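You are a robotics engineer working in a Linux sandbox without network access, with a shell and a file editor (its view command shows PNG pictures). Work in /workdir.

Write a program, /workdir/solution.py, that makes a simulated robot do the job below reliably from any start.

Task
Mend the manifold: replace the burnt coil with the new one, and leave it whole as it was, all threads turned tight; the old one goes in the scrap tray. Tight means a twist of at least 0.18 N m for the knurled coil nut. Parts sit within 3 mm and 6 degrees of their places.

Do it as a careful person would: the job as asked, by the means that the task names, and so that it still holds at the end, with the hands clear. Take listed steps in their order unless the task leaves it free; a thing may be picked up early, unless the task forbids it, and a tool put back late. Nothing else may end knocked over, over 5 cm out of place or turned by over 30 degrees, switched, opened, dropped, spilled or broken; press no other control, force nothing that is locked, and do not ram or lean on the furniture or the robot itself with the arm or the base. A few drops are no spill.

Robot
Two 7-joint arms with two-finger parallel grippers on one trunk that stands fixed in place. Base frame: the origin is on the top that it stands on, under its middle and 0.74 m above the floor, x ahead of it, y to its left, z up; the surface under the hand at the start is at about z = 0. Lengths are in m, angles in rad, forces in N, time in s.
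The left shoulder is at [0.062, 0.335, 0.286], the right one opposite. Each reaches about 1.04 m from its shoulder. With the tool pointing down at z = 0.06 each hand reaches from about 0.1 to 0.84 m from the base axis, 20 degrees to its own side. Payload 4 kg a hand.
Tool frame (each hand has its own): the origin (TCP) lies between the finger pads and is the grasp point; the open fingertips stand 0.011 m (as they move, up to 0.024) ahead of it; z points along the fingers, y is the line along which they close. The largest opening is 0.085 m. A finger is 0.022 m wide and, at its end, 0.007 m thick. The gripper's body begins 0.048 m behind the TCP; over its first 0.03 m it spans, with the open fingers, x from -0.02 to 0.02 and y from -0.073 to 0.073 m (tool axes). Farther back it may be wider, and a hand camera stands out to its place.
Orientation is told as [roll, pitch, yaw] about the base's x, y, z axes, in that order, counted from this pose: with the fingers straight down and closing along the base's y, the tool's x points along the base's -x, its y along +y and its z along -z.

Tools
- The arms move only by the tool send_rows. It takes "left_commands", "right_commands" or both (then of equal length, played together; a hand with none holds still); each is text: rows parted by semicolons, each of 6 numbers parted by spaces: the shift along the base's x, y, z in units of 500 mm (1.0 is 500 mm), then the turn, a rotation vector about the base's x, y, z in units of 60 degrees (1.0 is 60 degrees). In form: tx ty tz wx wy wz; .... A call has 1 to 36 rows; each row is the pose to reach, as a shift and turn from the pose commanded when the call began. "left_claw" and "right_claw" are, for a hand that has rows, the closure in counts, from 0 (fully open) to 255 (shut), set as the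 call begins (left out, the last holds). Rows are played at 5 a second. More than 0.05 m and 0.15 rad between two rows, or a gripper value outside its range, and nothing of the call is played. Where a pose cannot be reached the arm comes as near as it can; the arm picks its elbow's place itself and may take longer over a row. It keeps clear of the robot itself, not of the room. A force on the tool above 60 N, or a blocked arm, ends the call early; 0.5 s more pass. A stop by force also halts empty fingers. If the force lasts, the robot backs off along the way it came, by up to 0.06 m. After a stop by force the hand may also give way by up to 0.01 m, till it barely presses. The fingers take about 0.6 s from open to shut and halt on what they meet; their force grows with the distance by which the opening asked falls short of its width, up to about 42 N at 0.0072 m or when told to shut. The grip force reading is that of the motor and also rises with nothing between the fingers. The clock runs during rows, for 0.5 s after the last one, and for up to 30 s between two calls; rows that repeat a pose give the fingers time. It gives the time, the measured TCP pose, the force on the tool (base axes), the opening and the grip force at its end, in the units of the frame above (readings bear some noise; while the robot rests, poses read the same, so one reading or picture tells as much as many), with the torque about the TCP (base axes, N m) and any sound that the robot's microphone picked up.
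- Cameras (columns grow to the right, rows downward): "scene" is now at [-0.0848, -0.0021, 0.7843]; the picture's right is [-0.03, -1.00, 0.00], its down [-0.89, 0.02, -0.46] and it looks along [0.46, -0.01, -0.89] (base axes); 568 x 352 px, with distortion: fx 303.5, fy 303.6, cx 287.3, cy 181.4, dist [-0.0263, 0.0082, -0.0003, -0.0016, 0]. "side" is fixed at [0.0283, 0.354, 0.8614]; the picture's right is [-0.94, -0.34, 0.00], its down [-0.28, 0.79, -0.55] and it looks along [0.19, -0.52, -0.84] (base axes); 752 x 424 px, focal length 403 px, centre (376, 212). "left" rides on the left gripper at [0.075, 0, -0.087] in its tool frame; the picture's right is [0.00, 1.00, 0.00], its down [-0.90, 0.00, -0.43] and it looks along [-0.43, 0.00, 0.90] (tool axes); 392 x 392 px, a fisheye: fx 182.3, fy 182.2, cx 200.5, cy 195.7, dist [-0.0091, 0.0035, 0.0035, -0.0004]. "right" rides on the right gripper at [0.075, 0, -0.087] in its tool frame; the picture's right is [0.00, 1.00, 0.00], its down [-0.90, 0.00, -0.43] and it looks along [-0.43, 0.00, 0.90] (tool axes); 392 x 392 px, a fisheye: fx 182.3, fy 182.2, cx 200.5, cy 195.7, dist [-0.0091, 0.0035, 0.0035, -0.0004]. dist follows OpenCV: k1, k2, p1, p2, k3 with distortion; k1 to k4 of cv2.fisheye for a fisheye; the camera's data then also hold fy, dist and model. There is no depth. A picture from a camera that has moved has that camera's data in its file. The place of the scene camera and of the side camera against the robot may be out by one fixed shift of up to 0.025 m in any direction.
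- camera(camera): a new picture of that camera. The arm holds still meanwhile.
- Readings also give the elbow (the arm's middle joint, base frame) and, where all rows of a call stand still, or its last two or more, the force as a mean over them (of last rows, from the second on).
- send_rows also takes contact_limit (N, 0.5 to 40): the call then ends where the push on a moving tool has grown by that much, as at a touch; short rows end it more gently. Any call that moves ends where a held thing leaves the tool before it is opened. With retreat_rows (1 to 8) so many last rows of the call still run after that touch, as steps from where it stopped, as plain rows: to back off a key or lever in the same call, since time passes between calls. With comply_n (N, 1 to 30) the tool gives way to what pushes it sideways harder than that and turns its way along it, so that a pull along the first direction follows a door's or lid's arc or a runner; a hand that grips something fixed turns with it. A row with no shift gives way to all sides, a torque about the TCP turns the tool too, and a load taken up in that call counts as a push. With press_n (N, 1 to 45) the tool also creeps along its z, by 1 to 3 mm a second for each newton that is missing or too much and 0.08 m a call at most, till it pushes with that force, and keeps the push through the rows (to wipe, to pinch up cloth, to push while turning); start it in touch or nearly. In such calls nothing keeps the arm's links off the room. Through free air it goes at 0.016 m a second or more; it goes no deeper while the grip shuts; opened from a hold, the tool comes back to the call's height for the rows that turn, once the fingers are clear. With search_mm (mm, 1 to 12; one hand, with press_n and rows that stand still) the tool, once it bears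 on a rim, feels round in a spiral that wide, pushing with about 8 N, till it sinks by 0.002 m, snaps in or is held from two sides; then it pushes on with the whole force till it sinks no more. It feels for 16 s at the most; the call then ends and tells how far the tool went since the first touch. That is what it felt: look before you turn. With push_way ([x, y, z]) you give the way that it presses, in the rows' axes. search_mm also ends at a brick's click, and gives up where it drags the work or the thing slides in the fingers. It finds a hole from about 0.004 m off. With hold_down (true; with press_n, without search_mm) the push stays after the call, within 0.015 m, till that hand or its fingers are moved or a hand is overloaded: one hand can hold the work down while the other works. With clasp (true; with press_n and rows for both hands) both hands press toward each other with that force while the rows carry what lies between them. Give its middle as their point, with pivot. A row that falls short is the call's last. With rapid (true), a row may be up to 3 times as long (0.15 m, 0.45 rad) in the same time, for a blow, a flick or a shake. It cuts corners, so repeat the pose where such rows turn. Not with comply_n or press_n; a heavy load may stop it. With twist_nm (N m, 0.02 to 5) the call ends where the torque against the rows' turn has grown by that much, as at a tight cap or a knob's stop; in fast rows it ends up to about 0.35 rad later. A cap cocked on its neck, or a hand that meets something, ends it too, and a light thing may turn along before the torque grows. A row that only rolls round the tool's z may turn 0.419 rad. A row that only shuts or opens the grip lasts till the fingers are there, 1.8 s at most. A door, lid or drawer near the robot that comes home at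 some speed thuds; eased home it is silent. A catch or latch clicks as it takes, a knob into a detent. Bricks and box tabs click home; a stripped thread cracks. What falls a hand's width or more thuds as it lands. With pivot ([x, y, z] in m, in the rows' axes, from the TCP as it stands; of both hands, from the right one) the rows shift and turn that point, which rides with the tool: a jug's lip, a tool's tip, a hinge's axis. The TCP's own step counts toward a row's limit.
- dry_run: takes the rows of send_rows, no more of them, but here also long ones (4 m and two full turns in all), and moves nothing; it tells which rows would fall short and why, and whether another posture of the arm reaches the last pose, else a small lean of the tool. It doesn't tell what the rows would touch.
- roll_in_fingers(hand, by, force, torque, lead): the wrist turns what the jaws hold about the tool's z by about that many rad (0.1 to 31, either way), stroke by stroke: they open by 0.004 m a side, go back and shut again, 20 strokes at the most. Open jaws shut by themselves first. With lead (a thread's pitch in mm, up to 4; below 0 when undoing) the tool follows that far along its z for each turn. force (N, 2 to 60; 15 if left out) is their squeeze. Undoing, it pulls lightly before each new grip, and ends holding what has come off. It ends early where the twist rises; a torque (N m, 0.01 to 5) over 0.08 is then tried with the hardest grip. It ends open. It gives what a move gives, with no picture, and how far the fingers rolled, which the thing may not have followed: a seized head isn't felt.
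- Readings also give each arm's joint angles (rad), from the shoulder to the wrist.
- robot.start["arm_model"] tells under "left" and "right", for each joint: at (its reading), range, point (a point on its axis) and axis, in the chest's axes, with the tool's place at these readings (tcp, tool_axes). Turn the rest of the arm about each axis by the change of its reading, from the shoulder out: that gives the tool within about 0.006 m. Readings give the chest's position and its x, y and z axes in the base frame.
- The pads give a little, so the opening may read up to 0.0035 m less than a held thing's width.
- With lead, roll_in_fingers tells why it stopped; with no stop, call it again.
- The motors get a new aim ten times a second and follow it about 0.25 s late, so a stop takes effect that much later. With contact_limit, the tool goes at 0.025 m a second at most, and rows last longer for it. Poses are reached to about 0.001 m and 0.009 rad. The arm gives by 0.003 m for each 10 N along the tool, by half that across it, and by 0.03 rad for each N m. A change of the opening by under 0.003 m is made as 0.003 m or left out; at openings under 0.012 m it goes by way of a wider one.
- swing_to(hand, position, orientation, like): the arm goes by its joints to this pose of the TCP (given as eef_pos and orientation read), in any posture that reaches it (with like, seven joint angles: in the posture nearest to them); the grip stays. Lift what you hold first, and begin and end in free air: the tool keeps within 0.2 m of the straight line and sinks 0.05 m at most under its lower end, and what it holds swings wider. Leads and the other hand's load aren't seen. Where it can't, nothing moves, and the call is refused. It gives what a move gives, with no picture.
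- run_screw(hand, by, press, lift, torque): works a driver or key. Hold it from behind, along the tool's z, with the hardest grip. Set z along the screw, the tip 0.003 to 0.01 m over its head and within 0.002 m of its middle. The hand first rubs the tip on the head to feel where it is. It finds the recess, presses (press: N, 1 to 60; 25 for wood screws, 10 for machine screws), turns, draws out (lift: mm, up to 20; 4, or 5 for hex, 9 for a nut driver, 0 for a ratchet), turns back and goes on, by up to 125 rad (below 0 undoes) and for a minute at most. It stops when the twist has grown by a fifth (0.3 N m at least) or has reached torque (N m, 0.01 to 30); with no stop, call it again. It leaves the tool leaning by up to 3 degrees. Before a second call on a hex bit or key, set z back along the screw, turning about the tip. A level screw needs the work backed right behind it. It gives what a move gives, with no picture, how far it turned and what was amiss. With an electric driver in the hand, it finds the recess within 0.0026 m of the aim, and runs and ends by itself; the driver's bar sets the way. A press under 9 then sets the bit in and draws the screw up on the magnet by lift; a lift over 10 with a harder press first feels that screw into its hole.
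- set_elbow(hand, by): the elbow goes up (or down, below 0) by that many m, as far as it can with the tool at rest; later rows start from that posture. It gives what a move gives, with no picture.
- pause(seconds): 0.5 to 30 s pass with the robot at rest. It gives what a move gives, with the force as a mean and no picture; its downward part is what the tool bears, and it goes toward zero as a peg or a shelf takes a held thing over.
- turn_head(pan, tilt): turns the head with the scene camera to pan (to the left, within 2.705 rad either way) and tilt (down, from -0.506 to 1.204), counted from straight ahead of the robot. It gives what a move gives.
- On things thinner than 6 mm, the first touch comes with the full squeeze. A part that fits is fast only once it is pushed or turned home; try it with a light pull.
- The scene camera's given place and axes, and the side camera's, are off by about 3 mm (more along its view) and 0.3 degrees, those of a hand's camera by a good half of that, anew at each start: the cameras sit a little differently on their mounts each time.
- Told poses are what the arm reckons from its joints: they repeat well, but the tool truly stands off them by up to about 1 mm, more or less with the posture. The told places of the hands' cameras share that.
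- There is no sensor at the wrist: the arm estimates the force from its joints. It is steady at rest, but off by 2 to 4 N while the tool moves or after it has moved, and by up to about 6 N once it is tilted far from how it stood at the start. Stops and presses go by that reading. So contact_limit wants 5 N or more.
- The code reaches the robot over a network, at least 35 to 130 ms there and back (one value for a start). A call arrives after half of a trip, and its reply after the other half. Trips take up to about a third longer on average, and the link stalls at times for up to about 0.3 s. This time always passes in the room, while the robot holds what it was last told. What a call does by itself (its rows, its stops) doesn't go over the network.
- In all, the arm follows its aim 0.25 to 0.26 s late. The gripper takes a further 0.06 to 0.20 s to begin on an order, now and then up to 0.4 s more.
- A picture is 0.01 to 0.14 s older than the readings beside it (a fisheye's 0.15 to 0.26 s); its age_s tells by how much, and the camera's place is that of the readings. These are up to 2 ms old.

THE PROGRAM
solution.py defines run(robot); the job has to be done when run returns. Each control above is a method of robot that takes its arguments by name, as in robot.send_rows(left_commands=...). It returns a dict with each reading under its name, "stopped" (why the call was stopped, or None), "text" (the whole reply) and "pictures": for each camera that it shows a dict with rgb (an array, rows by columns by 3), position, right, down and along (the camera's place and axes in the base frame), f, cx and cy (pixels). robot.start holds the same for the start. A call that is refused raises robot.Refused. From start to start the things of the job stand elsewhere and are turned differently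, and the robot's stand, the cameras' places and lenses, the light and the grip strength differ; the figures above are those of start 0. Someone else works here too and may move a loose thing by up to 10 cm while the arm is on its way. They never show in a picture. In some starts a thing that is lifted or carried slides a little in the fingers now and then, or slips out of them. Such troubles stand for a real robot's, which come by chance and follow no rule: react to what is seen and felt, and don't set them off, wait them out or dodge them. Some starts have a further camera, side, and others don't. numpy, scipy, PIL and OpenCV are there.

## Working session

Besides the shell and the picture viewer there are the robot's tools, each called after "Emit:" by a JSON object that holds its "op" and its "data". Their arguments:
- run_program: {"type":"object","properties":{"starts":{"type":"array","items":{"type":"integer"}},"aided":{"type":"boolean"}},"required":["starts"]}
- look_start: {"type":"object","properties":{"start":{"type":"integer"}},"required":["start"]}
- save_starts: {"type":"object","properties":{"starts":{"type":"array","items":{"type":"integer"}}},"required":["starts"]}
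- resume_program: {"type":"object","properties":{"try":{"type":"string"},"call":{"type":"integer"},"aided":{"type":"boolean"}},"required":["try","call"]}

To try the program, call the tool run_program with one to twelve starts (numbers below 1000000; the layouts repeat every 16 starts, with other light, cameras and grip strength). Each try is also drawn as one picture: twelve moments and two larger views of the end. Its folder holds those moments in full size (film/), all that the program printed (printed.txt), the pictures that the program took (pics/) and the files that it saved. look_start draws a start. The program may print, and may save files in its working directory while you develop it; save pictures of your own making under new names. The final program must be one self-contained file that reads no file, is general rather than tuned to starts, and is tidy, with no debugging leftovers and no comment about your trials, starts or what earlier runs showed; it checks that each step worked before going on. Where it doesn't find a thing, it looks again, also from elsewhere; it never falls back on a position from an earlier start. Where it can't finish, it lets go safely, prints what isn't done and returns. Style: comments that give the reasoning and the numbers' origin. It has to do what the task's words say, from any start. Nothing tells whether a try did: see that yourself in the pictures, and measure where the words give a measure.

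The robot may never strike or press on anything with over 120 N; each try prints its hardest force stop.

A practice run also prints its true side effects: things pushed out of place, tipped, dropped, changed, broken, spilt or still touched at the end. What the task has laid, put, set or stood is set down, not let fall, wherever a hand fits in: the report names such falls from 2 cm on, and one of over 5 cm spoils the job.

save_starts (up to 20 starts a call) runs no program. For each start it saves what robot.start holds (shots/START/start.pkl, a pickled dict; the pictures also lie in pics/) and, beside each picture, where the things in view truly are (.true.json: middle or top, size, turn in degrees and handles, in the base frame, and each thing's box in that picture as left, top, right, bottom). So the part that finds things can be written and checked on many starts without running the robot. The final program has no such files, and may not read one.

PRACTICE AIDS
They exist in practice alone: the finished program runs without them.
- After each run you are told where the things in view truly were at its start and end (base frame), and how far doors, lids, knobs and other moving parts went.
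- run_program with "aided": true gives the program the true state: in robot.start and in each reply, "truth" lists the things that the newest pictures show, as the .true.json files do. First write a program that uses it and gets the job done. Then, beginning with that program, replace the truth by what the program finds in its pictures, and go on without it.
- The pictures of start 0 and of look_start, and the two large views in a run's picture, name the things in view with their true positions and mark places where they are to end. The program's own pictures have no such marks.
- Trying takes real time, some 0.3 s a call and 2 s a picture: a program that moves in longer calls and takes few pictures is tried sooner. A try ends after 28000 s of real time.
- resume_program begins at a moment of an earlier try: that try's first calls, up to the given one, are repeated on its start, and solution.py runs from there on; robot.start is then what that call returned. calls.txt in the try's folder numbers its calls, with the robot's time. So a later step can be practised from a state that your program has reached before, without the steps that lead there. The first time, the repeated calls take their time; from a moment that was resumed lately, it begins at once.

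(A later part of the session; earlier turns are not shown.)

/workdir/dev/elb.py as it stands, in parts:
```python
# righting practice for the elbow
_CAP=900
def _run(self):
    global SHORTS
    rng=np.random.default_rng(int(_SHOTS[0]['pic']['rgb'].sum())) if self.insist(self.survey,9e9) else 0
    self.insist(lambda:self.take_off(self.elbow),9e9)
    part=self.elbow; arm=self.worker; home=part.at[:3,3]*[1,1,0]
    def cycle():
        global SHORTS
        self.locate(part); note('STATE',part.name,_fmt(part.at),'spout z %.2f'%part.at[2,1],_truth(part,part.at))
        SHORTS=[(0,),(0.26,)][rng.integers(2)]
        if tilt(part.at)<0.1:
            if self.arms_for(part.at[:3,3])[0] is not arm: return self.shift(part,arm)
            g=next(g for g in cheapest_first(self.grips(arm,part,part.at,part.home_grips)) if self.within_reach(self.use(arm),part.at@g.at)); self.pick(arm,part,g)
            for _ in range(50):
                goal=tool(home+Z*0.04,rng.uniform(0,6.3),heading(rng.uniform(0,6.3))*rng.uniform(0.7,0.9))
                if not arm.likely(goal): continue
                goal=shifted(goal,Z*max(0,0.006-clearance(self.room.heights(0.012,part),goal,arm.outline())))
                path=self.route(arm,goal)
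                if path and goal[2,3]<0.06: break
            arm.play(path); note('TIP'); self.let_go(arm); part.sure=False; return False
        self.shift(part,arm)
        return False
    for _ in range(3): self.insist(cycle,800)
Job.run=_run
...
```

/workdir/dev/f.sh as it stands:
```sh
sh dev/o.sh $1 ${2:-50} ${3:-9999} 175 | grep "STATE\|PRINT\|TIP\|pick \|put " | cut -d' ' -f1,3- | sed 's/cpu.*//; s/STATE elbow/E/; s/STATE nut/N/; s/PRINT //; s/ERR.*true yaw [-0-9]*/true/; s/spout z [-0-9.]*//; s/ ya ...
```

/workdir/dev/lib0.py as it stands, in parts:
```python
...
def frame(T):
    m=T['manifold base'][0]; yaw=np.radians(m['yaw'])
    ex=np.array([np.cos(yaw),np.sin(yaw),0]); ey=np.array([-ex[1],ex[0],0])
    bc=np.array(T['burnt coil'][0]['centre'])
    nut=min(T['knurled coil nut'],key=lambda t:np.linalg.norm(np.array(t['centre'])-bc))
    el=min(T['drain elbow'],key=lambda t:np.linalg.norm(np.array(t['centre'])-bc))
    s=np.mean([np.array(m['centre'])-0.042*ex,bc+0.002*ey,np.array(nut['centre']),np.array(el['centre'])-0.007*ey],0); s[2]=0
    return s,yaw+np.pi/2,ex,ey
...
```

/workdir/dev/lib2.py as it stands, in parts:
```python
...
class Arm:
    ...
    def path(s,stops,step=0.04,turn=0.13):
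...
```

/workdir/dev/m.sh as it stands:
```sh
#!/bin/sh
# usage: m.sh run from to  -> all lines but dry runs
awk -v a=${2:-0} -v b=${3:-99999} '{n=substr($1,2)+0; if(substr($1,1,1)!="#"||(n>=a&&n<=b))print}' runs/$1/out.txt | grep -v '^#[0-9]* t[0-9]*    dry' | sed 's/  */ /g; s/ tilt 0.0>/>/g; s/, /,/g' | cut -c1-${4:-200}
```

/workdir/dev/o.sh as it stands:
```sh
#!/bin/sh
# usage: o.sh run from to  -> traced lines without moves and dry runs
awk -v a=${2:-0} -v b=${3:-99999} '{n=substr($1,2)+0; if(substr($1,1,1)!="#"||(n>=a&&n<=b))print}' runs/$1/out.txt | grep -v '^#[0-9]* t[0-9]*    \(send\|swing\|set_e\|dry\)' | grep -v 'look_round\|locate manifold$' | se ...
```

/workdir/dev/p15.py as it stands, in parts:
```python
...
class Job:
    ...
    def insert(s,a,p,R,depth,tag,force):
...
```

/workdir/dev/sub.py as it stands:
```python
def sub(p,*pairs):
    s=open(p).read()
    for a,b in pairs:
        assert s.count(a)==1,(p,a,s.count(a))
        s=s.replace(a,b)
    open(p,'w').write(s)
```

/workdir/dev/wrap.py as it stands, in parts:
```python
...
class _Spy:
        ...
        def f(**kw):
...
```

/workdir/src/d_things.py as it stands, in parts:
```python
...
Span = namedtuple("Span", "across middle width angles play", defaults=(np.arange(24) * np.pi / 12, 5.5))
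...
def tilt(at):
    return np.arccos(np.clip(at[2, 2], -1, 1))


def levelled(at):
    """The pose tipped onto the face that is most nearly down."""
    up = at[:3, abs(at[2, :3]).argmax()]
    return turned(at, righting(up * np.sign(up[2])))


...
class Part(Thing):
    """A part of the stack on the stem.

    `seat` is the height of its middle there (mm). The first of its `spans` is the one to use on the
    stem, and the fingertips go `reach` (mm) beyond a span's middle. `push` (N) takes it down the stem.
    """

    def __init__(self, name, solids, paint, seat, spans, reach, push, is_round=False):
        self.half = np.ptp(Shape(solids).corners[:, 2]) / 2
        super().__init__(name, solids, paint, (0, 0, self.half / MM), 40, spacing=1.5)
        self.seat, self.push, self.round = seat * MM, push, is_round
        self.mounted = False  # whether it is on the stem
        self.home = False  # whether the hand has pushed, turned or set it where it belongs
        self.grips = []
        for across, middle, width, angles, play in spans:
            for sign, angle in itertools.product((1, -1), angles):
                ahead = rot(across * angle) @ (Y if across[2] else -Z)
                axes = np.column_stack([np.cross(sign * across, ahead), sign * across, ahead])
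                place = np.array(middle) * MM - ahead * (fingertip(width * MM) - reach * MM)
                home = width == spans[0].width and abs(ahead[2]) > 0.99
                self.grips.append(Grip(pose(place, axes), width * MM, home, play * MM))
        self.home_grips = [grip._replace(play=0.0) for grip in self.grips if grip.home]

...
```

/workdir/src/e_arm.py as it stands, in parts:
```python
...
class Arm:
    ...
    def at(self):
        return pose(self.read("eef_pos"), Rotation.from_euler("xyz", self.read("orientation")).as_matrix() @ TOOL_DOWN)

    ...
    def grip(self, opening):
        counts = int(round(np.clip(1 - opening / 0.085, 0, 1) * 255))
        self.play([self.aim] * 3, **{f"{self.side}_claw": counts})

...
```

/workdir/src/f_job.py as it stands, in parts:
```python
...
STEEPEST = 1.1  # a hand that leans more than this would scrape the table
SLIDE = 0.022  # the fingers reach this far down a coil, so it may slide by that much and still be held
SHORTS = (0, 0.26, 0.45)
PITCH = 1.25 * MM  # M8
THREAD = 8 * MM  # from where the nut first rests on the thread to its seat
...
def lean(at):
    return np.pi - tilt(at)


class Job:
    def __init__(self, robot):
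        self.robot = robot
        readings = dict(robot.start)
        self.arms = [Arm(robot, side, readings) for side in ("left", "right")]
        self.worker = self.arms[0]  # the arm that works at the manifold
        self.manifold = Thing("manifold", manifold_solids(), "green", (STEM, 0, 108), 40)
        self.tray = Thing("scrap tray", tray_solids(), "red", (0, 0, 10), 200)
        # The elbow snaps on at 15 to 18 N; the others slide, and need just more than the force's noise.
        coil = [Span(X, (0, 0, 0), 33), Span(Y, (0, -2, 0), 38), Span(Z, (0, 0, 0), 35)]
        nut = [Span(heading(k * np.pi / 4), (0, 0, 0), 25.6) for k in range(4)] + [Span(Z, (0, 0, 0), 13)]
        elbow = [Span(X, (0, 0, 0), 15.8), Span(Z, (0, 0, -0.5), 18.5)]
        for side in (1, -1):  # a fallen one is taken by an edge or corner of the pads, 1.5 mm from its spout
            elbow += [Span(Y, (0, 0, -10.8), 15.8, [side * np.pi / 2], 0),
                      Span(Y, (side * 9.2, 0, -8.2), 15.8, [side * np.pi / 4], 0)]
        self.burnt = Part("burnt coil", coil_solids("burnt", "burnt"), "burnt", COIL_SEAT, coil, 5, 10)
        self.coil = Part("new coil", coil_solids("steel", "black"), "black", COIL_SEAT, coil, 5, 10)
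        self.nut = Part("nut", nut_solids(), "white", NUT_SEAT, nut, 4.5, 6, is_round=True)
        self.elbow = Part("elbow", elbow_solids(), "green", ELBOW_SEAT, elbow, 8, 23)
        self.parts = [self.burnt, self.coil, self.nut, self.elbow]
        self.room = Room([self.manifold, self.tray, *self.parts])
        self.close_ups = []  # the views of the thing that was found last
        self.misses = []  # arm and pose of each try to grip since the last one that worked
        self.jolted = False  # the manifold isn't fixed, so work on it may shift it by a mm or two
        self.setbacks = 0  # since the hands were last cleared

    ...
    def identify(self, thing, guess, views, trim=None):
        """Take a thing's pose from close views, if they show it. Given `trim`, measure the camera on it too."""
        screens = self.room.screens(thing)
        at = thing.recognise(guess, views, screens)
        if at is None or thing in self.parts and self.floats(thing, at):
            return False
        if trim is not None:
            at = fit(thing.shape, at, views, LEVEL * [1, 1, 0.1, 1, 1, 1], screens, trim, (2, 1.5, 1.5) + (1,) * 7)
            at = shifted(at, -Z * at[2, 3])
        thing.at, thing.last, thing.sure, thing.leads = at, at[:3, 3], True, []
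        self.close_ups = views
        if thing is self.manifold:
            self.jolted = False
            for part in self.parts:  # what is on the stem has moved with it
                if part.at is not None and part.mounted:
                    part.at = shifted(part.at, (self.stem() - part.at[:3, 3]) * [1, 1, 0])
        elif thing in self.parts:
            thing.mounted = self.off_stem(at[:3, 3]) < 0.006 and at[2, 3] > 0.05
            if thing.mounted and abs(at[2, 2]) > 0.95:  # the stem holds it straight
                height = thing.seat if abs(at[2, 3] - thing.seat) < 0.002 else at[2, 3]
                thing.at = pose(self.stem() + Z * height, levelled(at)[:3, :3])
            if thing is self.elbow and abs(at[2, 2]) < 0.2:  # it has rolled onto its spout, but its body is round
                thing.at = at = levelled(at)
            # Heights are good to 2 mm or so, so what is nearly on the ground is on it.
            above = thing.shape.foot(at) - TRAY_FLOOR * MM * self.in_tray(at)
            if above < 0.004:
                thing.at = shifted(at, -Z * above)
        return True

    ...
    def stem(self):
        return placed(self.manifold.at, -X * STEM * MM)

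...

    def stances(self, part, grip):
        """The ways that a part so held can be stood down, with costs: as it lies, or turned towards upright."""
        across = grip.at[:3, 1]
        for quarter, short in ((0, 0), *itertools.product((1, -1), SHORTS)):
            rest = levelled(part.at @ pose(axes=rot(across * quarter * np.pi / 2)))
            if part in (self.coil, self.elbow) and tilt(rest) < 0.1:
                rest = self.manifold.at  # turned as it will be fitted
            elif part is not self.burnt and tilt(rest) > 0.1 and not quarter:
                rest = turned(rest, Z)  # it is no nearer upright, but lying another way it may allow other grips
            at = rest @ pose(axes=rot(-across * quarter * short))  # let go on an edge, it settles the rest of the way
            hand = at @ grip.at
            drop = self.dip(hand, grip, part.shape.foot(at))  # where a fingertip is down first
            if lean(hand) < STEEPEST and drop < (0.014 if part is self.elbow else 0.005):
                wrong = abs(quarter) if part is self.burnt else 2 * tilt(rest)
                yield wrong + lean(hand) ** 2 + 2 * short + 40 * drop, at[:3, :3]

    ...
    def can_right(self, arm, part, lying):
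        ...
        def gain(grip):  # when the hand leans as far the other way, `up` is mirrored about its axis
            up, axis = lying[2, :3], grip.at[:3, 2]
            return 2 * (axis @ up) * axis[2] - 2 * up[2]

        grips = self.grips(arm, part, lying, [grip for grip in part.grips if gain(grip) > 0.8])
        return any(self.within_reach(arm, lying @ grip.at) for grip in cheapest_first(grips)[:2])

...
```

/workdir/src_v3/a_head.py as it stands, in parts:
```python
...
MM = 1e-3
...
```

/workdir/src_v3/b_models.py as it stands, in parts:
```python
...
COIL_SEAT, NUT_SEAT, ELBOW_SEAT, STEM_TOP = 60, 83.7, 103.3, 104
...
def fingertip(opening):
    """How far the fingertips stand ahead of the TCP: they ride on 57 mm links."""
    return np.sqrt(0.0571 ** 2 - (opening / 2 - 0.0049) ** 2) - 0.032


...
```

```bash
cd /workdir; for r in 6 7 11 12; do echo == $r; sh dev/f.sh 030_start$r 45 9999 | sed 's/true tilt [0-9]* //; s/The elbow isn.t at/NOTAT/' | cut -c1-150; done
```

```text
== 6
#49 E <[148 -38 9]>  | pick l<[ 0. 0. 17.] tilt 180>16+16 | TIP | NOTAT [ 0.15 -0.03].
#80 E <[179 23 7] tilt 90>  | pick l<[-18 0. -0] tilt 90>18+16 | put l <[144. 10. 7] tilt 90>
#99 E <[143 9 7] tilt 90>  | pick l<[-21 0. 3] tilt 135>16+16 | put l <[144. 10. 11] tilt 14>
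#120 E <[140 10 9]>  | pick l<[ 0. 0. 17.] tilt 180>16+16 | TIP
#139 E <[162 -18 9]>  | pick l<[ 0. -0. 17.] tilt 180>16+16 | TIP
#157 E <[169 -26 15] tilt 90>  | pick l<[-18 0. -10] tilt 90>16+16 | put l <[148. -38. 7] tilt 90> | Setback: the held thing left the tool | The elbow
#180 E <[168 -66 7] tilt 90>  | pick l<[18 0. -0] tilt 90>18+16 | put l <[148. -66. 7] tilt 90>
#199 E <[148 -65 7] tilt 90>  | pick l<[18 -0. -0] tilt 90>18+16 | put l <[148. -66. 7] tilt 90>
#218 E <[147 -65 7] tilt 90>  | pick l<[21 -0. 3] tilt 135>16+16 | put l <[148. -66. 11] tilt 14>
#239 E <[159 -54 7] tilt 90>  | pick l<[18 0. -0] tilt 90>18+16 | put l <[148. -46. 7] tilt 90>
#258 E <[148 -46 7] tilt 90>  | pick l<[21 -0. 3] tilt 135>16+16 | Setback: the fingers met something on their way round the elbow
#273 E <[147 -46 7] tilt 90>  | pick l<[21 0. 3] tilt 135>16+16 | Setback: the fingers met something on their way round the elbow
#287 E <[147 -47. 7] tilt 90>  | pick l<[18 -0. -0] tilt 90>18+16 | put l <[148. -42. 7] tilt 90>
#307 E <[146 -43 7] tilt 90>  | pick l<[21 -0. 3] tilt 135>16+16 | put l <[148. -42. 11] tilt 14>
#328 E <[143 -27 7] tilt 90>  | pick l<[18 -0. -0] tilt 90>18+16 | put l <[148. -38. 7] tilt 90>
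#348 E <[148. -38 7] tilt 90>  | pick l<[21 -0. 3] tilt 135>16+16 | put l <[148. -38. 11] tilt 14>
#369 E <[149 -25. 7] tilt 90>  | pick l<[18 -0. -0] tilt 90>18+16 | put l <[148. -38. 7] tilt 90>
#388 E <[148. -38. 7] tilt 90>  | pick l<[ 18 -0. -10] tilt 90>16+16 | put l <[148. -38. 7] tilt 90>
#407 E <[147 -39. 7] tilt 90>  | pick l<[21 0. 3] tilt 135>16+16 | put l <[148. -38. 11] tilt 14>
#429 E <[151 -26 7] tilt 90>  | pick l<[18 -0. -0] tilt 90>18+16 | put l <[148. -38. 7] tilt 90>|

== 7
#49 E <[ 303 -197 9]>  | pick l<[ 0. 0. 17.] tilt 180>16+16 | TIP
#68 E <[ 314 -209 9]>  | pick l<[ 0. -0. 17.] tilt 180>16+16 | TIP | NOTAT [ 0 -0.21].
#101 E <[ 326 -171 7] tilt 90>  | pick l<[21 -0. 3] tilt 135>16+16 | put l <[ 316. -166. 11] tilt 14>
#123 E <[ 315 -170 9]>  | pick l<[ 0. 0. 17.] tilt 180>16+16 | TIP
#143 E <[ 293. -231 21] tilt 90>  | pick l<[ 0. -17. 0.] tilt 90>16+16 | Setback: the elbow isn't where it was
#157 E <[ 293 -231 7] tilt 90>  | pick l<[ 0. 20 4] tilt 105>16+16 | put l <[ 292. -150. 11] tilt 14>
#179 E <[ 292 -148. 9]>  | pick l<[ 0. 0. 17.] tilt 180>16+16 | TIP | NOTAT [ 0 -0.21].
#212 E <[ 297. -246 7] tilt 90>  | pick l<[18 0. -0] tilt 90>18+16 | put l <[ 308. -214. 7] tilt 90>
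#231 E <[ 306 -214 7] tilt 90>  | pick l<[21 -0. 3] tilt 135>16+16 | put l <[ 308. -150. 11] tilt 14>
#252 E <[ 311 -135 7] tilt 90>  | pick l<[21 0. 3] tilt 135>16+16 | Setback: the elbow isn't where it was
#265 E <[ 311 -136 7] tilt 90>  | pick l<[21 -0. 3] tilt 135>16+16 | put l <[ 312. -138. 11] tilt 14>
#286 E <[ 320 -140 9]>  | pick l<[ 0. -0. 17.] tilt 180>16+16 | TIP
#306 E <[ 297 -198 7] tilt 90>  | pick l<[ 0. 18 12. ] tilt 135>16+16 | put l <[ 300. -194. 9]>
#327 E <[ 299. -194. 9]>  | pick l<[ 0. 0. 17.] tilt 180>16+16 | TIP | NOTAT [ 0.31 -0.21].
#358 E <[ 363. -274 7] tilt 90>  | pick l<[21 -0. 3] tilt 135>16+8 | put l <[ 316. -162. 11] tilt 14>
#379 E <[ 315 -167 9]>  | pick l<[ 0. 0. 17.] tilt 180>16+16 | TIP|

== 11
#51 E <[280 150 9]>  | pick r<[ 0. -0. 17.] tilt 180>16+16 | TIP | NOTAT [0.28 0.16].
#82 E <[299 155 7] tilt 90>  | pick r<[-18 -0. -10] tilt 90>16+16 | put r <[284. 150. 7] tilt 90>
#101 E <[284 149 7] tilt 90>  | pick r<[-18 -0. -0] tilt 90>18+16 | put r <[284. 150. 7] tilt 90>
#120 E <[283. 150 7] tilt 90>  | pick r<[-21 0. 3] tilt 135>16+16 | put r <[284. 150. 11] tilt 14>
#141 E <[286 154 9]>  | pick r<[ 0. 0. 17.] tilt 180>16+16 | TIP | NOTAT [0.29 0.15].
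#172 E <[320 183 7] tilt 90>  | pick r<[-18 0. -0] tilt 90>18+16 | put r <[284. 150. 7] tilt 90>
#191 E <[283 151 7] tilt 90>  | pick r<[-21 0. 3] tilt 135>16+16 | put r <[284. 150. 11] tilt 14>
#212 E <[287 153. 9]>  | pick r<[ 0. 0. 17.] tilt 180>16+16 | TIP | NOTAT [0.28 0.16].
#243 E <[319 134 7] tilt 90>  | pick r<[18 -0. -0] tilt 90>18+16 | put r <[284. 150. 7] tilt 90>
#264 E <[285 150 7] tilt 90>  | pick r<[ 18 -0. -10] tilt 90>16+16 | put r <[284. 150. 7] tilt 90>
#284 E <[283 150 7] tilt 90>  | pick r<[21 0. 3] tilt 135>16+16 | put r <[284. 150. 11] tilt 14>
#305 E <[293 156 7] tilt 90>  | pick r<[18 -0. -0] tilt 90>18+16 | put r <[284. 150. 7] tilt 90>
#324 E <[283 150 7] tilt 90>  | pick r<[21 0. 3] tilt 135>16+16 | put r <[284. 150. 11] tilt 14>
#345 E <[282 147 9]>  | pick r<[ 0. 0. 17.] tilt 180>16+16 | TIP | NOTAT [0.29 0.15].
#376 E <[249. 142 8] tilt 180>  | pick r<[ 0. -8 -19] tilt 30>16+16 | put r <[228. 162. 21] tilt 90> | NOTAT [0.23 0.16].
#410 E <[199 165 9]>  | pick r<[ 0. 0. 17.] tilt 180>16+16 | TIP|

== 12
#49 E <[ 287 -161 9]>  | pick l<[ 0. 0. 17.] tilt 180>16+16 | TIP
#68 E <[ 285 -182 7] tilt 90>  | pick l<[21 -0. 3] tilt 135>16+16 | put l <[ 288. -162. 11] tilt 14> | NOTAT [ 0.29 -0.16].
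#105 E <[ 295 -131. 8] tilt 180>  | pick l<[ 0. -12. -17] tilt 45>16+16 | put l <[ 296. -130. 21] tilt 90> | NOTAT [ 0 -0.13].
#141 E <[ 324 -139 7] tilt 90>  | pick l<[ 18 -0. -10] tilt 90>16+16 | put l <[ 324. -138. 7] tilt 90>
#160 E <[ 323 -137 7] tilt 90>  | pick l<[21 0. 3] tilt 135>16+16 | put l <[ 324. -138. 11] tilt 14>
#181 E <[ 332 -120 7] tilt 90>  | pick l<[21 0. 3] tilt 135>16+16 | put l <[ 332. -122. 11] tilt 14>
#202 E <[ 340 -109 7] tilt 90>  | pick l<[21 0. 3] tilt 135>16+16 | put l <[ 340. -110. 11] tilt 14>
#223 E <[ 348 -100 7] tilt 90>  | pick l<[21 -0. 3] tilt 135>16+16 | put l <[ 348. -102. 9]>
#244 E <[ 351 -102 9]>  | pick l<[ 0. 0. 17.] tilt 180>16+16 | TIP
#264 E <[ 309. -194 7] tilt 90>  | pick l<[ 18 0. -10] tilt 90>16+16 | put l <[ 316. -174. 7] tilt 90>
#284 E <[ 316 -174. 7] tilt 90>  | pick l<[21 0. 3] tilt 135>16+16 | put l <[ 316. -174. 11] tilt 14>
#305 E <[ 315 -175 9]>  | pick l<[-0. 0. 17.] tilt 180>16+16 | TIP | NOTAT [ 0.28 -0.17].
#336 E <[ 223 -144 7] tilt 90>  | pick l<[18 -0. -0] tilt 90>18+16 | put l <[ 264. -122. 7] tilt 90>
#355 E <[ 263 -122. 7] tilt 90>  | pick l<[21 -0. 3] tilt 135>16+16 | put l <[ 264. -122. 9]>
#376 E <[ 261 -117 8] tilt 180>  | pick l<[ -0. -8 -19] tilt 30>16+16 | put l <[ 264. -118. 23] tilt 104>
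#398 E <[ 278 -127 9]>  | pick l<[-0. -0. 17.] tilt 180>16+16 | TIP|
```

```bash
cd /workdir; cp -r src src_v4; cat > /tmp/e1.py <<'EOF'
import sys; sys.path.insert(0,'dev')
from sub import sub
sub('src/d_things.py',
('''    `seat` is the height of its middle there (mm). The first of its `spans` is the one to use on the
    stem, and the fingertips go `reach` (mm) beyond a span's middle. `push` (N) takes it down the stem.
''','''    `seat` is the height of its middle there (mm). The first of its `spans` is the one to use on the
    stem. The fingertips go `reach` (mm) beyond a span's middle: one value for coming square to the
    part and one for coming aslant, when a pad's corner leads. `push` (N) takes it down the stem.
'''),
('''                place = np.array(middle) * MM - ahead * (fingertip(width * MM) - reach * MM)
''','''                beyond = np.interp(abs(np.sin(2 * angle)), (0, 1), reach) * MM
                place = np.array(middle) * MM - ahead * (fingertip(width * MM) - beyond)
'''))
sub('src/f_job.py',
('''        elbow = [Span(X, (0, 0, 0), 15.8), Span(Z, (0, 0, -0.5), 18.5)]
        for side in (1, -1):  # a fallen one is taken by an edge or corner of the pads, 1.5 mm from its spout
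            elbow += [Span(Y, (0, 0, -10.8), 15.8, [side * np.pi / 2], 0),
                      Span(Y, (side * 9.2, 0, -8.2), 15.8, [side * np.pi / 4], 0)]
''','''        # The last is for a fallen elbow beside something tall: the pads pass its spout by 1.5 mm.
        elbow = [Span(X, (0, 0, 0), 15.8), Span(Z, (0, 0, -0.5), 18.5),
                 Span(Y, (0, 0, -10.8), 15.8, [np.pi / 2, -np.pi / 2], 0)]
'''),
('"burnt", COIL_SEAT, coil, 5, 10)','"burnt", COIL_SEAT, coil, (5, 5), 10)'),
('"black", COIL_SEAT, coil, 5, 10)','"black", COIL_SEAT, coil, (5, 5), 10)'),
('nut, 4.5, 6,','nut, (4.5, 4.5), 6,'),
('elbow, 8, 23)','elbow, (8, 1.5), 23)'),
('''            if thing is self.elbow and abs(at[2, 2]) < 0.2:  # it has rolled onto its spout, but its body is round
                thing.at = at = levelled(at)
''',''),
('''    def stances(self, part, grip):
''','''    def disorder(self, part, up):
        """Roughly the turn that rights a part, given the vertical in its own frame.

        Jaws can't close on the end of the elbow's spout, so a lying elbow has to be rolled spout up first.
        """
        return np.arccos(np.clip(up[2], -1, 1)) + (part is self.elbow) * 1.5 * (1 - up[1]) * norm(up[:2])

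    def stances(self, part, grip):
'''),
('''            if lean(hand) < STEEPEST and drop < (0.014 if part is self.elbow else 0.005):
                wrong = abs(quarter) if part is self.burnt else 2 * tilt(rest)
''','''            if lean(hand) < STEEPEST and drop < 0.005:
                wrong = abs(quarter) if part is self.burnt else 2 * self.disorder(part, rest[2, :3])
'''),
('itertools.product((1, -1), SHORTS)','itertools.product((1, -1), shorts)'),
('''        across = grip.at[:3, 1]
''','''        across = grip.at[:3, 1]
        shorts = (0,) if part is self.elbow else (0, 0.26, 0.45)  # let go on an edge, the squat parts settle
'''),
("  # let go on an edge, it settles the rest of the way",""),
('SHORTS = (0, 0.26, 0.45)\n',''),
('''            up, axis = lying[2, :3], grip.at[:3, 2]
            return 2 * (axis @ up) * axis[2] - 2 * up[2]

        grips = self.grips(arm, part, lying, [grip for grip in part.grips if gain(grip) > 0.8])
''','''            up, axis = lying[2, :3], grip.at[:3, 2]
            return self.disorder(part, up) - self.disorder(part, 2 * (axis @ up) * axis - up)

        grips = self.grips(arm, part, lying, [grip for grip in part.grips if gain(grip) > 1])
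'''),
)
sub('dev/elb.py',("        SHORTS=[(0,),(0.26,)][rng.integers(2)]\n",""))
sub('dev/f.sh',("s/spout z [-0-9.]*//","s/spout z/sp/"),("s/\\.[0-9]\\b//g","s/\\.[0-9]\\b//g; s/true tilt [0-9]* //; s/The elbow isn.t at/NOTAT/"))
EOF
python3 /tmp/e1.py; ./build.sh dev dev/elb.py; sed -i 's/_CAP=900/_CAP=800/; s/cycle,800/cycle,700/' dev/elb.py; ./build.sh dev dev/elb.py
```

```text
1676 solution.py
1676 solution.py
```

Emit:
{"op": "run_program", "data": {"starts": [6,7,11,12], "aided": true}}

```text
start 6: the program ran to its end; ended at 770 s after 11377 calls; force stops 0; side effects: none; picture: runs/031_start6/film.png
truly, at the start (base frame, m): manifold base middle [0.265, -0.027, 0.052], turned -84.0 degrees; new coil middle [0.238, 0.147, 0.018], turned -97.0 degrees; blue coil middle [0.267, -0.069, 0.06], turned -84.0 degrees; knurled coil nut middle [0.26, 0.015, 0.084], turned -84.0 degrees; drain elbow middle [0.267, 0.016, 0.103], turned -84.0 degrees; knurled coil nut middle [0.269, -0.069, 0.084], turned -84.0 degrees; drain elbow middle [0.276, -0.068, 0.103], turned -84.0 degrees; burnt coil middle [0.258, 0.015, 0.06], turned -84.0 degrees; scrap top [0.209, -0.249, 0.004], turned -93.0 degrees; manifold leaflet middle [0.493, -0.006, 0.133], turned -94.0 degrees; scrap tray middle [0.209, -0.249, 0.015], turned -93.0 degrees; panel dial middle [0.279, 0.42, 0.017], turned -90.0 degrees; spare coil board middle [0.096, 0.169, 0.004], turned -61.0 degrees
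truly, at the end (base frame, m): manifold base middle [0.265, -0.027, 0.052], turned -84.0 degrees; new coil middle [0.238, 0.147, 0.018], turned -97.0 degrees; blue coil middle [0.267, -0.069, 0.06], turned -84.0 degrees; knurled coil nut middle [0.26, 0.015, 0.084], turned -84.0 degrees; drain elbow middle [0.147, -0.1, 0.015], turned 76.0 degrees; knurled coil nut middle [0.269, -0.069, 0.084], turned -84.0 degrees; drain elbow middle [0.276, -0.068, 0.103], turned -84.0 degrees; burnt coil middle [0.258, 0.015, 0.06], turned -84.0 degrees; scrap top [0.209, -0.249, 0.004], turned -93.0 degrees; scrap tray middle [0.209, -0.249, 0.015], turned -93.0 degrees; spare coil board middle [0.096, 0.169, 0.004], turned -61.0 degrees; manifold leaflet middle [0.493, -0.006, 0.133], turned -94.0 degrees
#74 Setback: the jaws read 0.0232 m on the elbow
#99 Setback: there is no place to look from
#101 Setback: there is no place to look from
#103 Setback: there is no place to look from
#105 Setback: there is no place to look from
#107 Setback: there is no place to look from
#109 Setback: there is no place to look from
#111 Setback: there is no place to look from
#113 Setback: there is no place to look from
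#115 Setback: there is no place to look from
#117 Setback: there is no place to look from

start 7: the program ran to its end; ended at 731 s after 595 calls; force stops 0; side effects: none; picture: runs/031_start7/film.png
truly, at the start (base frame, m): manifold base middle [0.228, -0.33, 0.052], turned -54.0 degrees; new coil middle [0.139, -0.153, 0.026], turned -142.0 degrees; blue coil middle [0.252, -0.365, 0.06], turned -54.0 degrees; knurled coil nut middle [0.203, -0.296, 0.084], turned -54.0 degrees; drain elbow middle [0.209, -0.292, 0.103], turned -54.0 degrees; knurled coil nut middle [0.253, -0.364, 0.084], turned -54.0 degrees; drain elbow middle [0.259, -0.36, 0.103], turned -54.0 degrees; burnt coil middle [0.202, -0.298, 0.06], turned -54.0 degrees; scrap top [0.165, -0.583, 0.004], turned -60.0 degrees; manifold leaflet middle [0.492, -0.263, 0.133], turned -106.0 degrees; scrap tray middle [0.165, -0.583, 0.015], turned -60.0 degrees; panel dial middle [0.279, 0.12, 0.017], turned -90.0 degrees; display bezel middle [0.319, 0.155, 0.013], turned -90.0 degrees
truly, at the end (base frame, m): manifold base middle [0.228, -0.33, 0.052], turned -54.0 degrees; new coil middle [0.139, -0.153, 0.026], turned -142.0 degrees; blue coil middle [0.251, -0.365, 0.06], turned -54.0 degrees; knurled coil nut middle [0.203, -0.296, 0.084], turned -54.0 degrees; drain elbow middle [0.311, -0.025, 0.01], turned -79.0 degrees; knurled coil nut middle [0.253, -0.364, 0.084], turned -54.0 degrees; drain elbow middle [0.259, -0.36, 0.103], turned -54.0 degrees; burnt coil middle [0.202, -0.298, 0.06], turned -54.0 degrees; scrap top [0.165, -0.583, 0.004], turned -60.0 degrees; panel dial middle [0.279, 0.12, 0.017], turned -90.0 degrees; display bezel middle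 [0.319, 0.155, 0.013], turned -90.0 degrees; trim ring middle [0.231, 0.12, 0.018], turned -90.0 degrees; panel dial rack middle [0.271, 0.155, 0.009], turned -90.0 degrees; panel dial middle [0.279, 0.19, 0.017], turned -90.0 degrees; spare coil board middle [0.15, -0.112, 0.004], turned -101.0 degrees; trim ring middle [0.231, 0.19, 0.018], turned -90.0 degrees
#97 Setback: the jaws read 0.007 m on the elbow
#335 Setback: the elbow isn't where it was

start 11: the program ran to its end; ended at 734 s after 710 calls; force stops 0; side effects: none; picture: runs/031_start11/film.png
truly, at the start (base frame, m): manifold base middle [0.187, 0.021, 0.052], turned -116.0 degrees; new coil middle [0.151, 0.242, 0.026], turned 99.0 degrees; blue coil middle [0.167, -0.016, 0.06], turned -116.0 degrees; knurled coil nut middle [0.205, 0.059, 0.084], turned -116.0 degrees; drain elbow middle [0.212, 0.056, 0.103], turned -116.0 degrees; knurled coil nut middle [0.169, -0.017, 0.084], turned -116.0 degrees; drain elbow middle [0.175, -0.02, 0.103], turned -116.0 degrees; burnt coil middle [0.204, 0.06, 0.06], turned -116.0 degrees; scrap top [0.134, -0.179, 0.004], turned -79.0 degrees; manifold leaflet middle [0.454, 0.113, 0.133], turned -106.0 degrees; spare coil board middle [0.21, 0.284, 0.004], turned -86.0 degrees; scrap tray middle [0.134, -0.179, 0.015], turned -79.0 degrees
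truly, at the end (base frame, m): manifold base middle [0.187, 0.021, 0.052], turned -116.0 degrees; new coil middle [0.151, 0.242, 0.026], turned 99.0 degrees; blue coil middle [0.167, -0.016, 0.06], turned -116.0 degrees; knurled coil nut middle [0.205, 0.059, 0.084], turned -116.0 degrees; drain elbow middle [0.288, 0.156, 0.006], turned 102.0 degrees; knurled coil nut middle [0.169, -0.017, 0.084], turned -116.0 degrees; drain elbow middle [0.175, -0.02, 0.103], turned -116.0 degrees; burnt coil middle [0.204, 0.06, 0.06], turned -116.0 degrees; scrap top [0.134, -0.179, 0.004], turned -79.0 degrees; spare coil board middle [0.21, 0.284, 0.004], turned -86.0 degrees; manifold leaflet middle [0.454, 0.113, 0.133], turned -106.0 degrees; panel dial middle [0.279, 0.52, 0.017], turned -90.0 degrees; trim ring middle [0.231, 0.52, 0.018], turned -90.0 degrees; panel dial rack middle [0.271, 0.555, 0.009], turned -90.0 degrees; display bezel middle [0.319, 0.555, 0.013], turned -90.0 degrees; scrap tray middle [0.134, -0.179, 0.015], turned -79.0 degrees
#76 Setback: the jaws read 0.0 m on the elbow

start 12: the program ran to its end; ended at 778 s after 5122 calls; force stops 0; side effects: vb leaflet is still touched; picture: runs/031_start12/film.png
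truly, at the start (base frame, m): manifold base middle [0.244, -0.34, 0.052], turned -86.0 degrees; new coil middle [0.143, -0.079, 0.026], turned 140.0 degrees; blue coil middle [0.245, -0.382, 0.06], turned -86.0 degrees; knurled coil nut middle [0.241, -0.298, 0.084], turned -86.0 degrees; drain elbow middle [0.248, -0.298, 0.103], turned -86.0 degrees; knurled coil nut middle [0.247, -0.382, 0.084], turned -86.0 degrees; drain elbow middle [0.254, -0.382, 0.103], turned -86.0 degrees; burnt coil middle [0.239, -0.298, 0.06], turned -86.0 degrees; scrap top [0.142, -0.551, 0.004], turned -88.0 degrees; manifold leaflet middle [0.441, -0.484, 0.133], turned -90.0 degrees; display bezel middle [0.319, 0.155, 0.013], turned -90.0 degrees; panel dial middle [0.279, 0.12, 0.017], turned -90.0 degrees; fascia middle [0.391, 0.25, 0.02], turned -90.0 degrees
truly, at the end (base frame, m): manifold base middle [0.244, -0.34, 0.052], turned -86.0 degrees; new coil middle [0.143, -0.079, 0.026], turned 140.0 degrees; blue coil middle [0.245, -0.382, 0.06], turned -86.0 degrees; knurled coil nut middle [0.241, -0.298, 0.084], turned -86.0 degrees; drain elbow middle [0.29, -0.166, 0.006], turned 143.0 degrees; knurled coil nut middle [0.247, -0.382, 0.084], turned -86.0 degrees; drain elbow middle [0.254, -0.382, 0.103], turned -86.0 degrees; burnt coil middle [0.239, -0.298, 0.06], turned -86.0 degrees; scrap top [0.142, -0.551, 0.004], turned -88.0 degrees; spare coil board middle [0.11, -0.146, 0.004], turned -63.0 degrees; manifold leaflet middle [0.441, -0.486, 0.133], turned -90.0 degrees; panel dial middle [0.279, 0.12, 0.017], turned -90.0 degrees; trim ring middle [0.231, 0.12, 0.018], turned -90.0 degrees; display bezel middle [0.319, 0.155, 0.013], turned -90.0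 degrees; panel dial rack middle [0.271, 0.155, 0.009], turned -90.0 degrees; panel dial middle [0.279, 0.19, 0.017], turned -90.0 degrees
#69 The elbow isn't at [ 0.31 -0.18].
#104 Setback: the elbow isn't where it was
#116 Setback: the elbow isn't where it was
#128 Setback: the elbow isn't where it was
#202 Setback: the elbow isn't where it was
#205 Setback: there is no place to look from
#206 Setback: there is no place to look from
#207 Setback: there is no place to look from
#208 Setback: there is no place to look from
#209 Setback: there is no place to look from
#210 Setback: there is no place to look from
```

```bash
cd /workdir; for r in 6 7 11 12; do echo == $r; sh dev/f.sh 031_start$r 45 9999 | cut -c1-150; done
```

```text
== 6
#49 E <[148 -38 9]> sp 0.00 true tilt 0 | pick l<[ 0. 0. 17.] tilt 180>16+16 | TIP
#68 E <[145 -48 14]> sp -0.00 true tilt 90 | pick l<[ 0. -0. 17.] tilt 180>16+16 | Setback: the jaws read 0.0232 m on the elbow
#83 E <[142 -52 7] tilt 90> sp -0.00 true tilt 90 | pick l<[18 16 -0] tilt 90>18+16 | put l <[148. -98. 7] tilt 90> | Setback: there is no place to lo

== 7
#49 E <[ 303 -197 9]> sp -0.00 true tilt 0 | pick l<[ 0. -0. 17.] tilt 180>16+16 | TIP
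#68 E <[ 320 -218 7] tilt 90> sp -0.00 true tilt 90 | pick l<[20 11 -0] tilt 90>18+16 | put l <[ 308. -206. 7] tilt 90>
#91 E <[ 305 -207 21] tilt 90> sp -1.00 true tilt 90 | pick l<[ 0. -26. 12] tilt 135>16+16 | Setback: the jaws read 0.007 m on the elbow
#106 E <[ 305 -208 8] tilt 88> sp 0.97 true tilt 90 | pick l<[ 5 19 -0] tilt 90>18+16 | put l <[ 308. -202. 7] tilt 90>
#126 E <[ 323 -213 7] tilt 90> sp -0.00 true tilt 90 | pick l<[ 18 -0. -10] tilt 90>16+16 | put l <[ 308. -202. 7] tilt 90>
#146 E <[ 306 -201 7] tilt 90> sp -0.00 true tilt 90 | pick l<[18 -0. -0] tilt 90>18+16 | put l <[ 308. -198. 7] tilt 90>
#165 E <[ 308 -197 7] tilt 90> sp -0.00 true tilt 90 | pick l<[18 16 -0] tilt 90>18+16 | put l <[ 308. -198. 7] tilt 90>
#187 E <[ 314 -210 7] tilt 90> sp -0.00 true tilt 90 | pick l<[18 -0. -0] tilt 90>18+16 | put l <[ 308. -202. 7] tilt 90>
#207 E <[ 308 -201 7] tilt 90> sp -0.00 true tilt 90 | pick l<[ 18 -0. -10] tilt 90>16+16 | put l <[ 308. -198. 7] tilt 90>
#226 E <[ 304 -198 7] tilt 90> sp -0.00 true tilt 90 | pick l<[18 16 -0] tilt 90>18+16 | put l <[ 304. -146. 7] tilt 90>
#247 E <[ 310 -133 9] tilt 88> sp -0.28 true tilt 90 | pick l<[19 -5 -0] tilt 90>18+16 | put l <[ 312. -134. 7] tilt 90>
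#268 E <[ 308. -131 7] tilt 90> sp -0.00 true tilt 90 | pick l<[18 16 -0] tilt 90>18+16 | put l <[332. -86. 7] tilt 90>
#289 E <[332 -69. 9. ] tilt 90> sp -0.25 true tilt 90 | pick l<[19 -5 -0] tilt 90>18+16 | put l <[332. -70. 7] tilt 90>
#309 E <[327 -69 7] tilt 90> sp -0.00 true tilt 90 | pick l<[18 16 -0] tilt 90>18+16 | put l <[304. -26. 7] tilt 90>
#331 E <[302 -24 21] tilt 90> sp -1.00 true tilt 90 | pick l<[-16 -16 -0] tilt 90>18+16 | Setback: the elbow isn't where it was
#344 E <[302 -24 8. ] tilt 88> sp 0.99 true tilt 90 | pick l<[ 0 20 16] tilt 135>16+16 | put l <[304. -26. 9]>|

== 11
#51 E <[288 150 9]> sp 0.00 true tilt 0 | pick r<[-0. 0. 17.] tilt 180>16+16 | TIP
#70 E <[271 122 20] tilt 97> sp -0.82 true tilt 90 | pick r<[-16 -16 -0] tilt 90>18+16 | Setback: the jaws read 0 m on the elbow
#85 E <[272. 118 8] tilt 88> sp -0.25 true tilt 90 | pick r<[19 -5 -0] tilt 90>18+16 | put r <[288. 150. 7] tilt 90>
#104 E <[284 150. 7] tilt 90> sp -0.00 true tilt 90 | pick r<[20 11 -0] tilt 90>18+16 | put r <[288. 150. 7] tilt 90>
#125 E <[286 151. 7] tilt 90> sp -0.00 true tilt 90 | pick r<[20 11 -0] tilt 90>18+16 | put r <[288. 150. 7] tilt 90>
#147 E <[286 151 7] tilt 90> sp -0.00 true tilt 90 | pick r<[20 11 -0] tilt 90>18+16 | put r <[288. 150. 7] tilt 90>
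#168 E <[287 149 7] tilt 90> sp -0.00 true tilt 90 | pick r<[20 11 -0] tilt 90>18+16 | put r <[288. 150. 7] tilt 90>
#189 E <[286 149 7] tilt 90> sp -0.00 true tilt 90 | pick r<[20 11 -0] tilt 90>18+16 | put r <[288. 150. 7] tilt 90>
#210 E <[287. 149 7] tilt 90> sp -0.00 true tilt 90 | pick r<[20 11 -0] tilt 90>18+16 | put r <[288. 150. 7] tilt 90>
#231 E <[287 149 7] tilt 90> sp -0.00 true tilt 90 | pick r<[20 11 -0] tilt 90>18+16 | put r <[288. 150. 7] tilt 90>
#252 E <[287 150 7] tilt 90> sp -0.00 true tilt 90 | pick r<[20 11 -0] tilt 90>18+16 | put r <[288. 150. 7] tilt 90>
#273 E <[287 149 7] tilt 90> sp -0.00 true tilt 90 | pick r<[20 11 -0] tilt 90>18+16 | put r <[288. 150. 7] tilt 90>
#294 E <[286 149 7] tilt 90> sp -0.00 true tilt 90 | pick r<[20 11 -0] tilt 90>18+16 | put r <[288. 150. 7] tilt 90>
#315 E <[287 149 7] tilt 90> sp -0.00 true tilt 90 | pick r<[20 11 -0] tilt 90>18+16 | put r <[236. 162. 7] tilt 90>
#336 E <[237 161 7] tilt 90> sp -0.00 true tilt 90 | pick r<[20 11 -0] tilt 90>18+16 | put r <[284. 150. 7] tilt 90>
#357 E <[284 150 7] tilt 90> sp -0.00 true tilt 90 | pick r<[20 11 -0] tilt 90>18+16 | put r <[288. 150. 7] tilt 90>|

== 12
#49 E <[ 323 -181 9]> sp -0.00 true tilt 0 | pick l<[ 0. 0. 17.] tilt 180>16+16 | TIP | NOTAT [ 0.31 -0.18].
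#81 E <[ 270 -182 9] tilt 90> sp -0.27 true tilt 90 | pick l<[-19 -5 -0] tilt 90>18+16 | put l <[ 280. -162. 7] tilt 90>
#100 E <[ 281 -165. 7] tilt 90> sp -0.00 true tilt 90 | pick l<[-20 11 -0] tilt 90>18+16 | Setback: the elbow isn't where it was
#112 E <[ 281 -165. 7] tilt 90> sp -0.00 true tilt 90 | pick l<[-20 11 -0] tilt 90>18+16 | Setback: the elbow isn't where it was
#124 E <[ 281 -165 7] tilt 90> sp -0.00 true tilt 90 | pick l<[-20 11 -0] tilt 90>18+16 | Setback: the elbow isn't where it was
#136 E <[ 281 -165 7] tilt 90> sp -0.00 true tilt 90 | pick l<[-18 -0. -10] tilt 90>16+16 | put l <[ 284. -162. 7] tilt 90>
#155 E <[ 283 -161 7] tilt 90> sp -0.00 true tilt 90 | pick l<[-18 16 -0] tilt 90>18+16 | put l <[ 284. -162. 7] tilt 90>
#178 E <[ 283 -179 7] tilt 90> sp -0.00 true tilt 90 | pick l<[-18 -0. -0] tilt 90>18+16 | put l <[ 284. -162. 7] tilt 90>
#198 E <[ 285. -162 7] tilt 90> sp -0.00 true tilt 90 | pick l<[-20 11 -0] tilt 90>18+16 | Setback: the elbow isn't where it was | Setback: there is n
```

```bash
cd /workdir; sh dev/m.sh 031_start6 93 101 | cut -c1-330 | awk '/dry/{c++; if(c>5) next} {print}' | head -24; echo; sh dev/m.sh 031_start12 198 206 | cut -c1-330 | awk '/dry/{c++; if(c>6) next} {print}' | head -24
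```

```text
#93 t192 send_ l 19 {'contact_limit': 6} [0.1523,-0.0793,0.0252] [0.0,0.78,1.33] F [2.4,1.0,0.7] Tz -0.12 w 0.02 q3 0.1 stopped in row 15 (left hand): the force on the tool changed by as much as was a
#95 t193 PRERELEASE 19 <[148.1 -97.9 8.9] yaw 76.1 tilt 90.1> ERR [1.1 1.1 0.9] true yaw 76 tilt 91
#96 t195 send_ l 3 {'left_claw': 111} [0.1521,-0.0797,0.0251] [0.0,0.78,1.33] F [1.9,0.1,-0.1] Tz -0.12 w 0.0481 q3 0.1 
#97 t201 send_ l 3 [0.1589,-0.0584,0.0485] [0.0,0.78,1.32] F [0.8,0.2,-1.3] Tz -0.31 w 0.0481 q3 -1.5 
#97 t201 locate elbow
#97 t201 look_round left [ 0.148 -0.098 0.008] 2
#98 t202 set_e l 1 {'by': 0.3} [0.1589,-0.0585,0.0485] [0.0,0.78,1.32] F [0.8,0.1,-1.2] Tz -0.32 w 0.0481 q3 -1.5 
#99 t204 send_ l 3 {'left_claw': 0} [0.1589,-0.0585,0.0484] [0.0,0.78,1.32] F [0.7,0.0,-1.5] Tz -0.33 w 0.0853 q3 -1.5 
#99 t204 PRINT Setback: there is no place to look from
#99 t204 recover
#100 t244 send_ l 3 {'left_claw': 0} [0.159,-0.0585,0.0484] [0.0,0.78,1.32] F [0.7,-0.1,-1.2] Tz -0.33 w 0.0853 q3 -1.5 
#100 t244 locate elbow
#100 t244 look_round left [ 0.148 -0.098 0.008] 2
#101 t245 set_e l 1 {'by': 0.3} [0.1589,-0.0585,0.0484] [0.0,0.78,1.32] F [0.6,-0.1,-1.5] Tz -0.3 w 0.0853 q3 -1.5 
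#101 t245 PRINT Setback: there is no place to look from
#101 t245 recover

#198 t380 recognise -> elbow shots<41 <[ 285. -162.3 9.2] yaw -165.6 tilt 90.0> s 295 0.64 ERR [ 0.8 -0.3 3.2] true yaw 143 tilt 90 cpu 0.2
#198 t380 STATE elbow <[ 285. -162.3 7.9] yaw -165.6 tilt 90.0> spout z -0.00 ERR [ 0.8 -0.3 1.9] true yaw 143 tilt 90
#198 t380 shift elbow left
#198 t380 pick left elbow grip<[-20.2 11.3 -0.5] yaw 60.0 tilt 90.0>18+16
#199 t383 send_ l 3 {'left_claw': 152} [0.2841,-0.162,0.0834] [0.0,-0.0,-1.57] F [-0.6,0.4,1.9] Tz -0.28 w 0.0343 q3 0.3 
#200 t387 send_ l 19 [0.3133,-0.1815,0.0669] [0.0,-0.52,2.54] F [-3.5,0.6,2.5] Tz -0.24 w 0.0343 q3 -0.2 
#202 t388 confirm elbow [ 3.2 -4.3 0.4] s 138 0.60
#202 t388 PRINT Setback: the elbow isn't where it was
#202 t388 recover
#203 t390 send_ l 3 {'left_claw': 104} [0.3133,-0.1815,0.067] [0.0,-0.52,2.54] F [-3.4,0.8,2.6] Tz -0.24 w 0.0505 q3 -0.2 
#204 t392 send_ l 4 [0.3304,-0.1918,0.1057] [0.0,-0.52,2.54] F [-2.0,2.3,-0.4] Tz -0.2 w 0.0505 q3 -0.2 
#204 t392 locate elbow
#204 t392 look_round left [ 0.285 -0.162 0.008] 2
#205 t394 send_ l 3 {'left_claw': 0} [0.3304,-0.1918,0.1057] [0.0,-0.52,2.54] F [-2.1,2.1,-0.2] Tz -0.23 w 0.0851 q3 -0.2 
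#205 t394 PRINT Setback: there is no place to look from
#205 t394 recover
#206 t458 send_ l 3 {'left_claw': 0} [0.3304,-0.1918,0.1057] [0.0,-0.52,2.54] F [-1.8,2.1,-0.3] Tz -0.22 w 0.0851 q3 -0.2 
#206 t458 locate elbow
#206 t458 look_round left [ 0.285 -0.162 0.008] 2
#206 t458 PRINT Setback: there is no place to look from
#206 t458 recover
```

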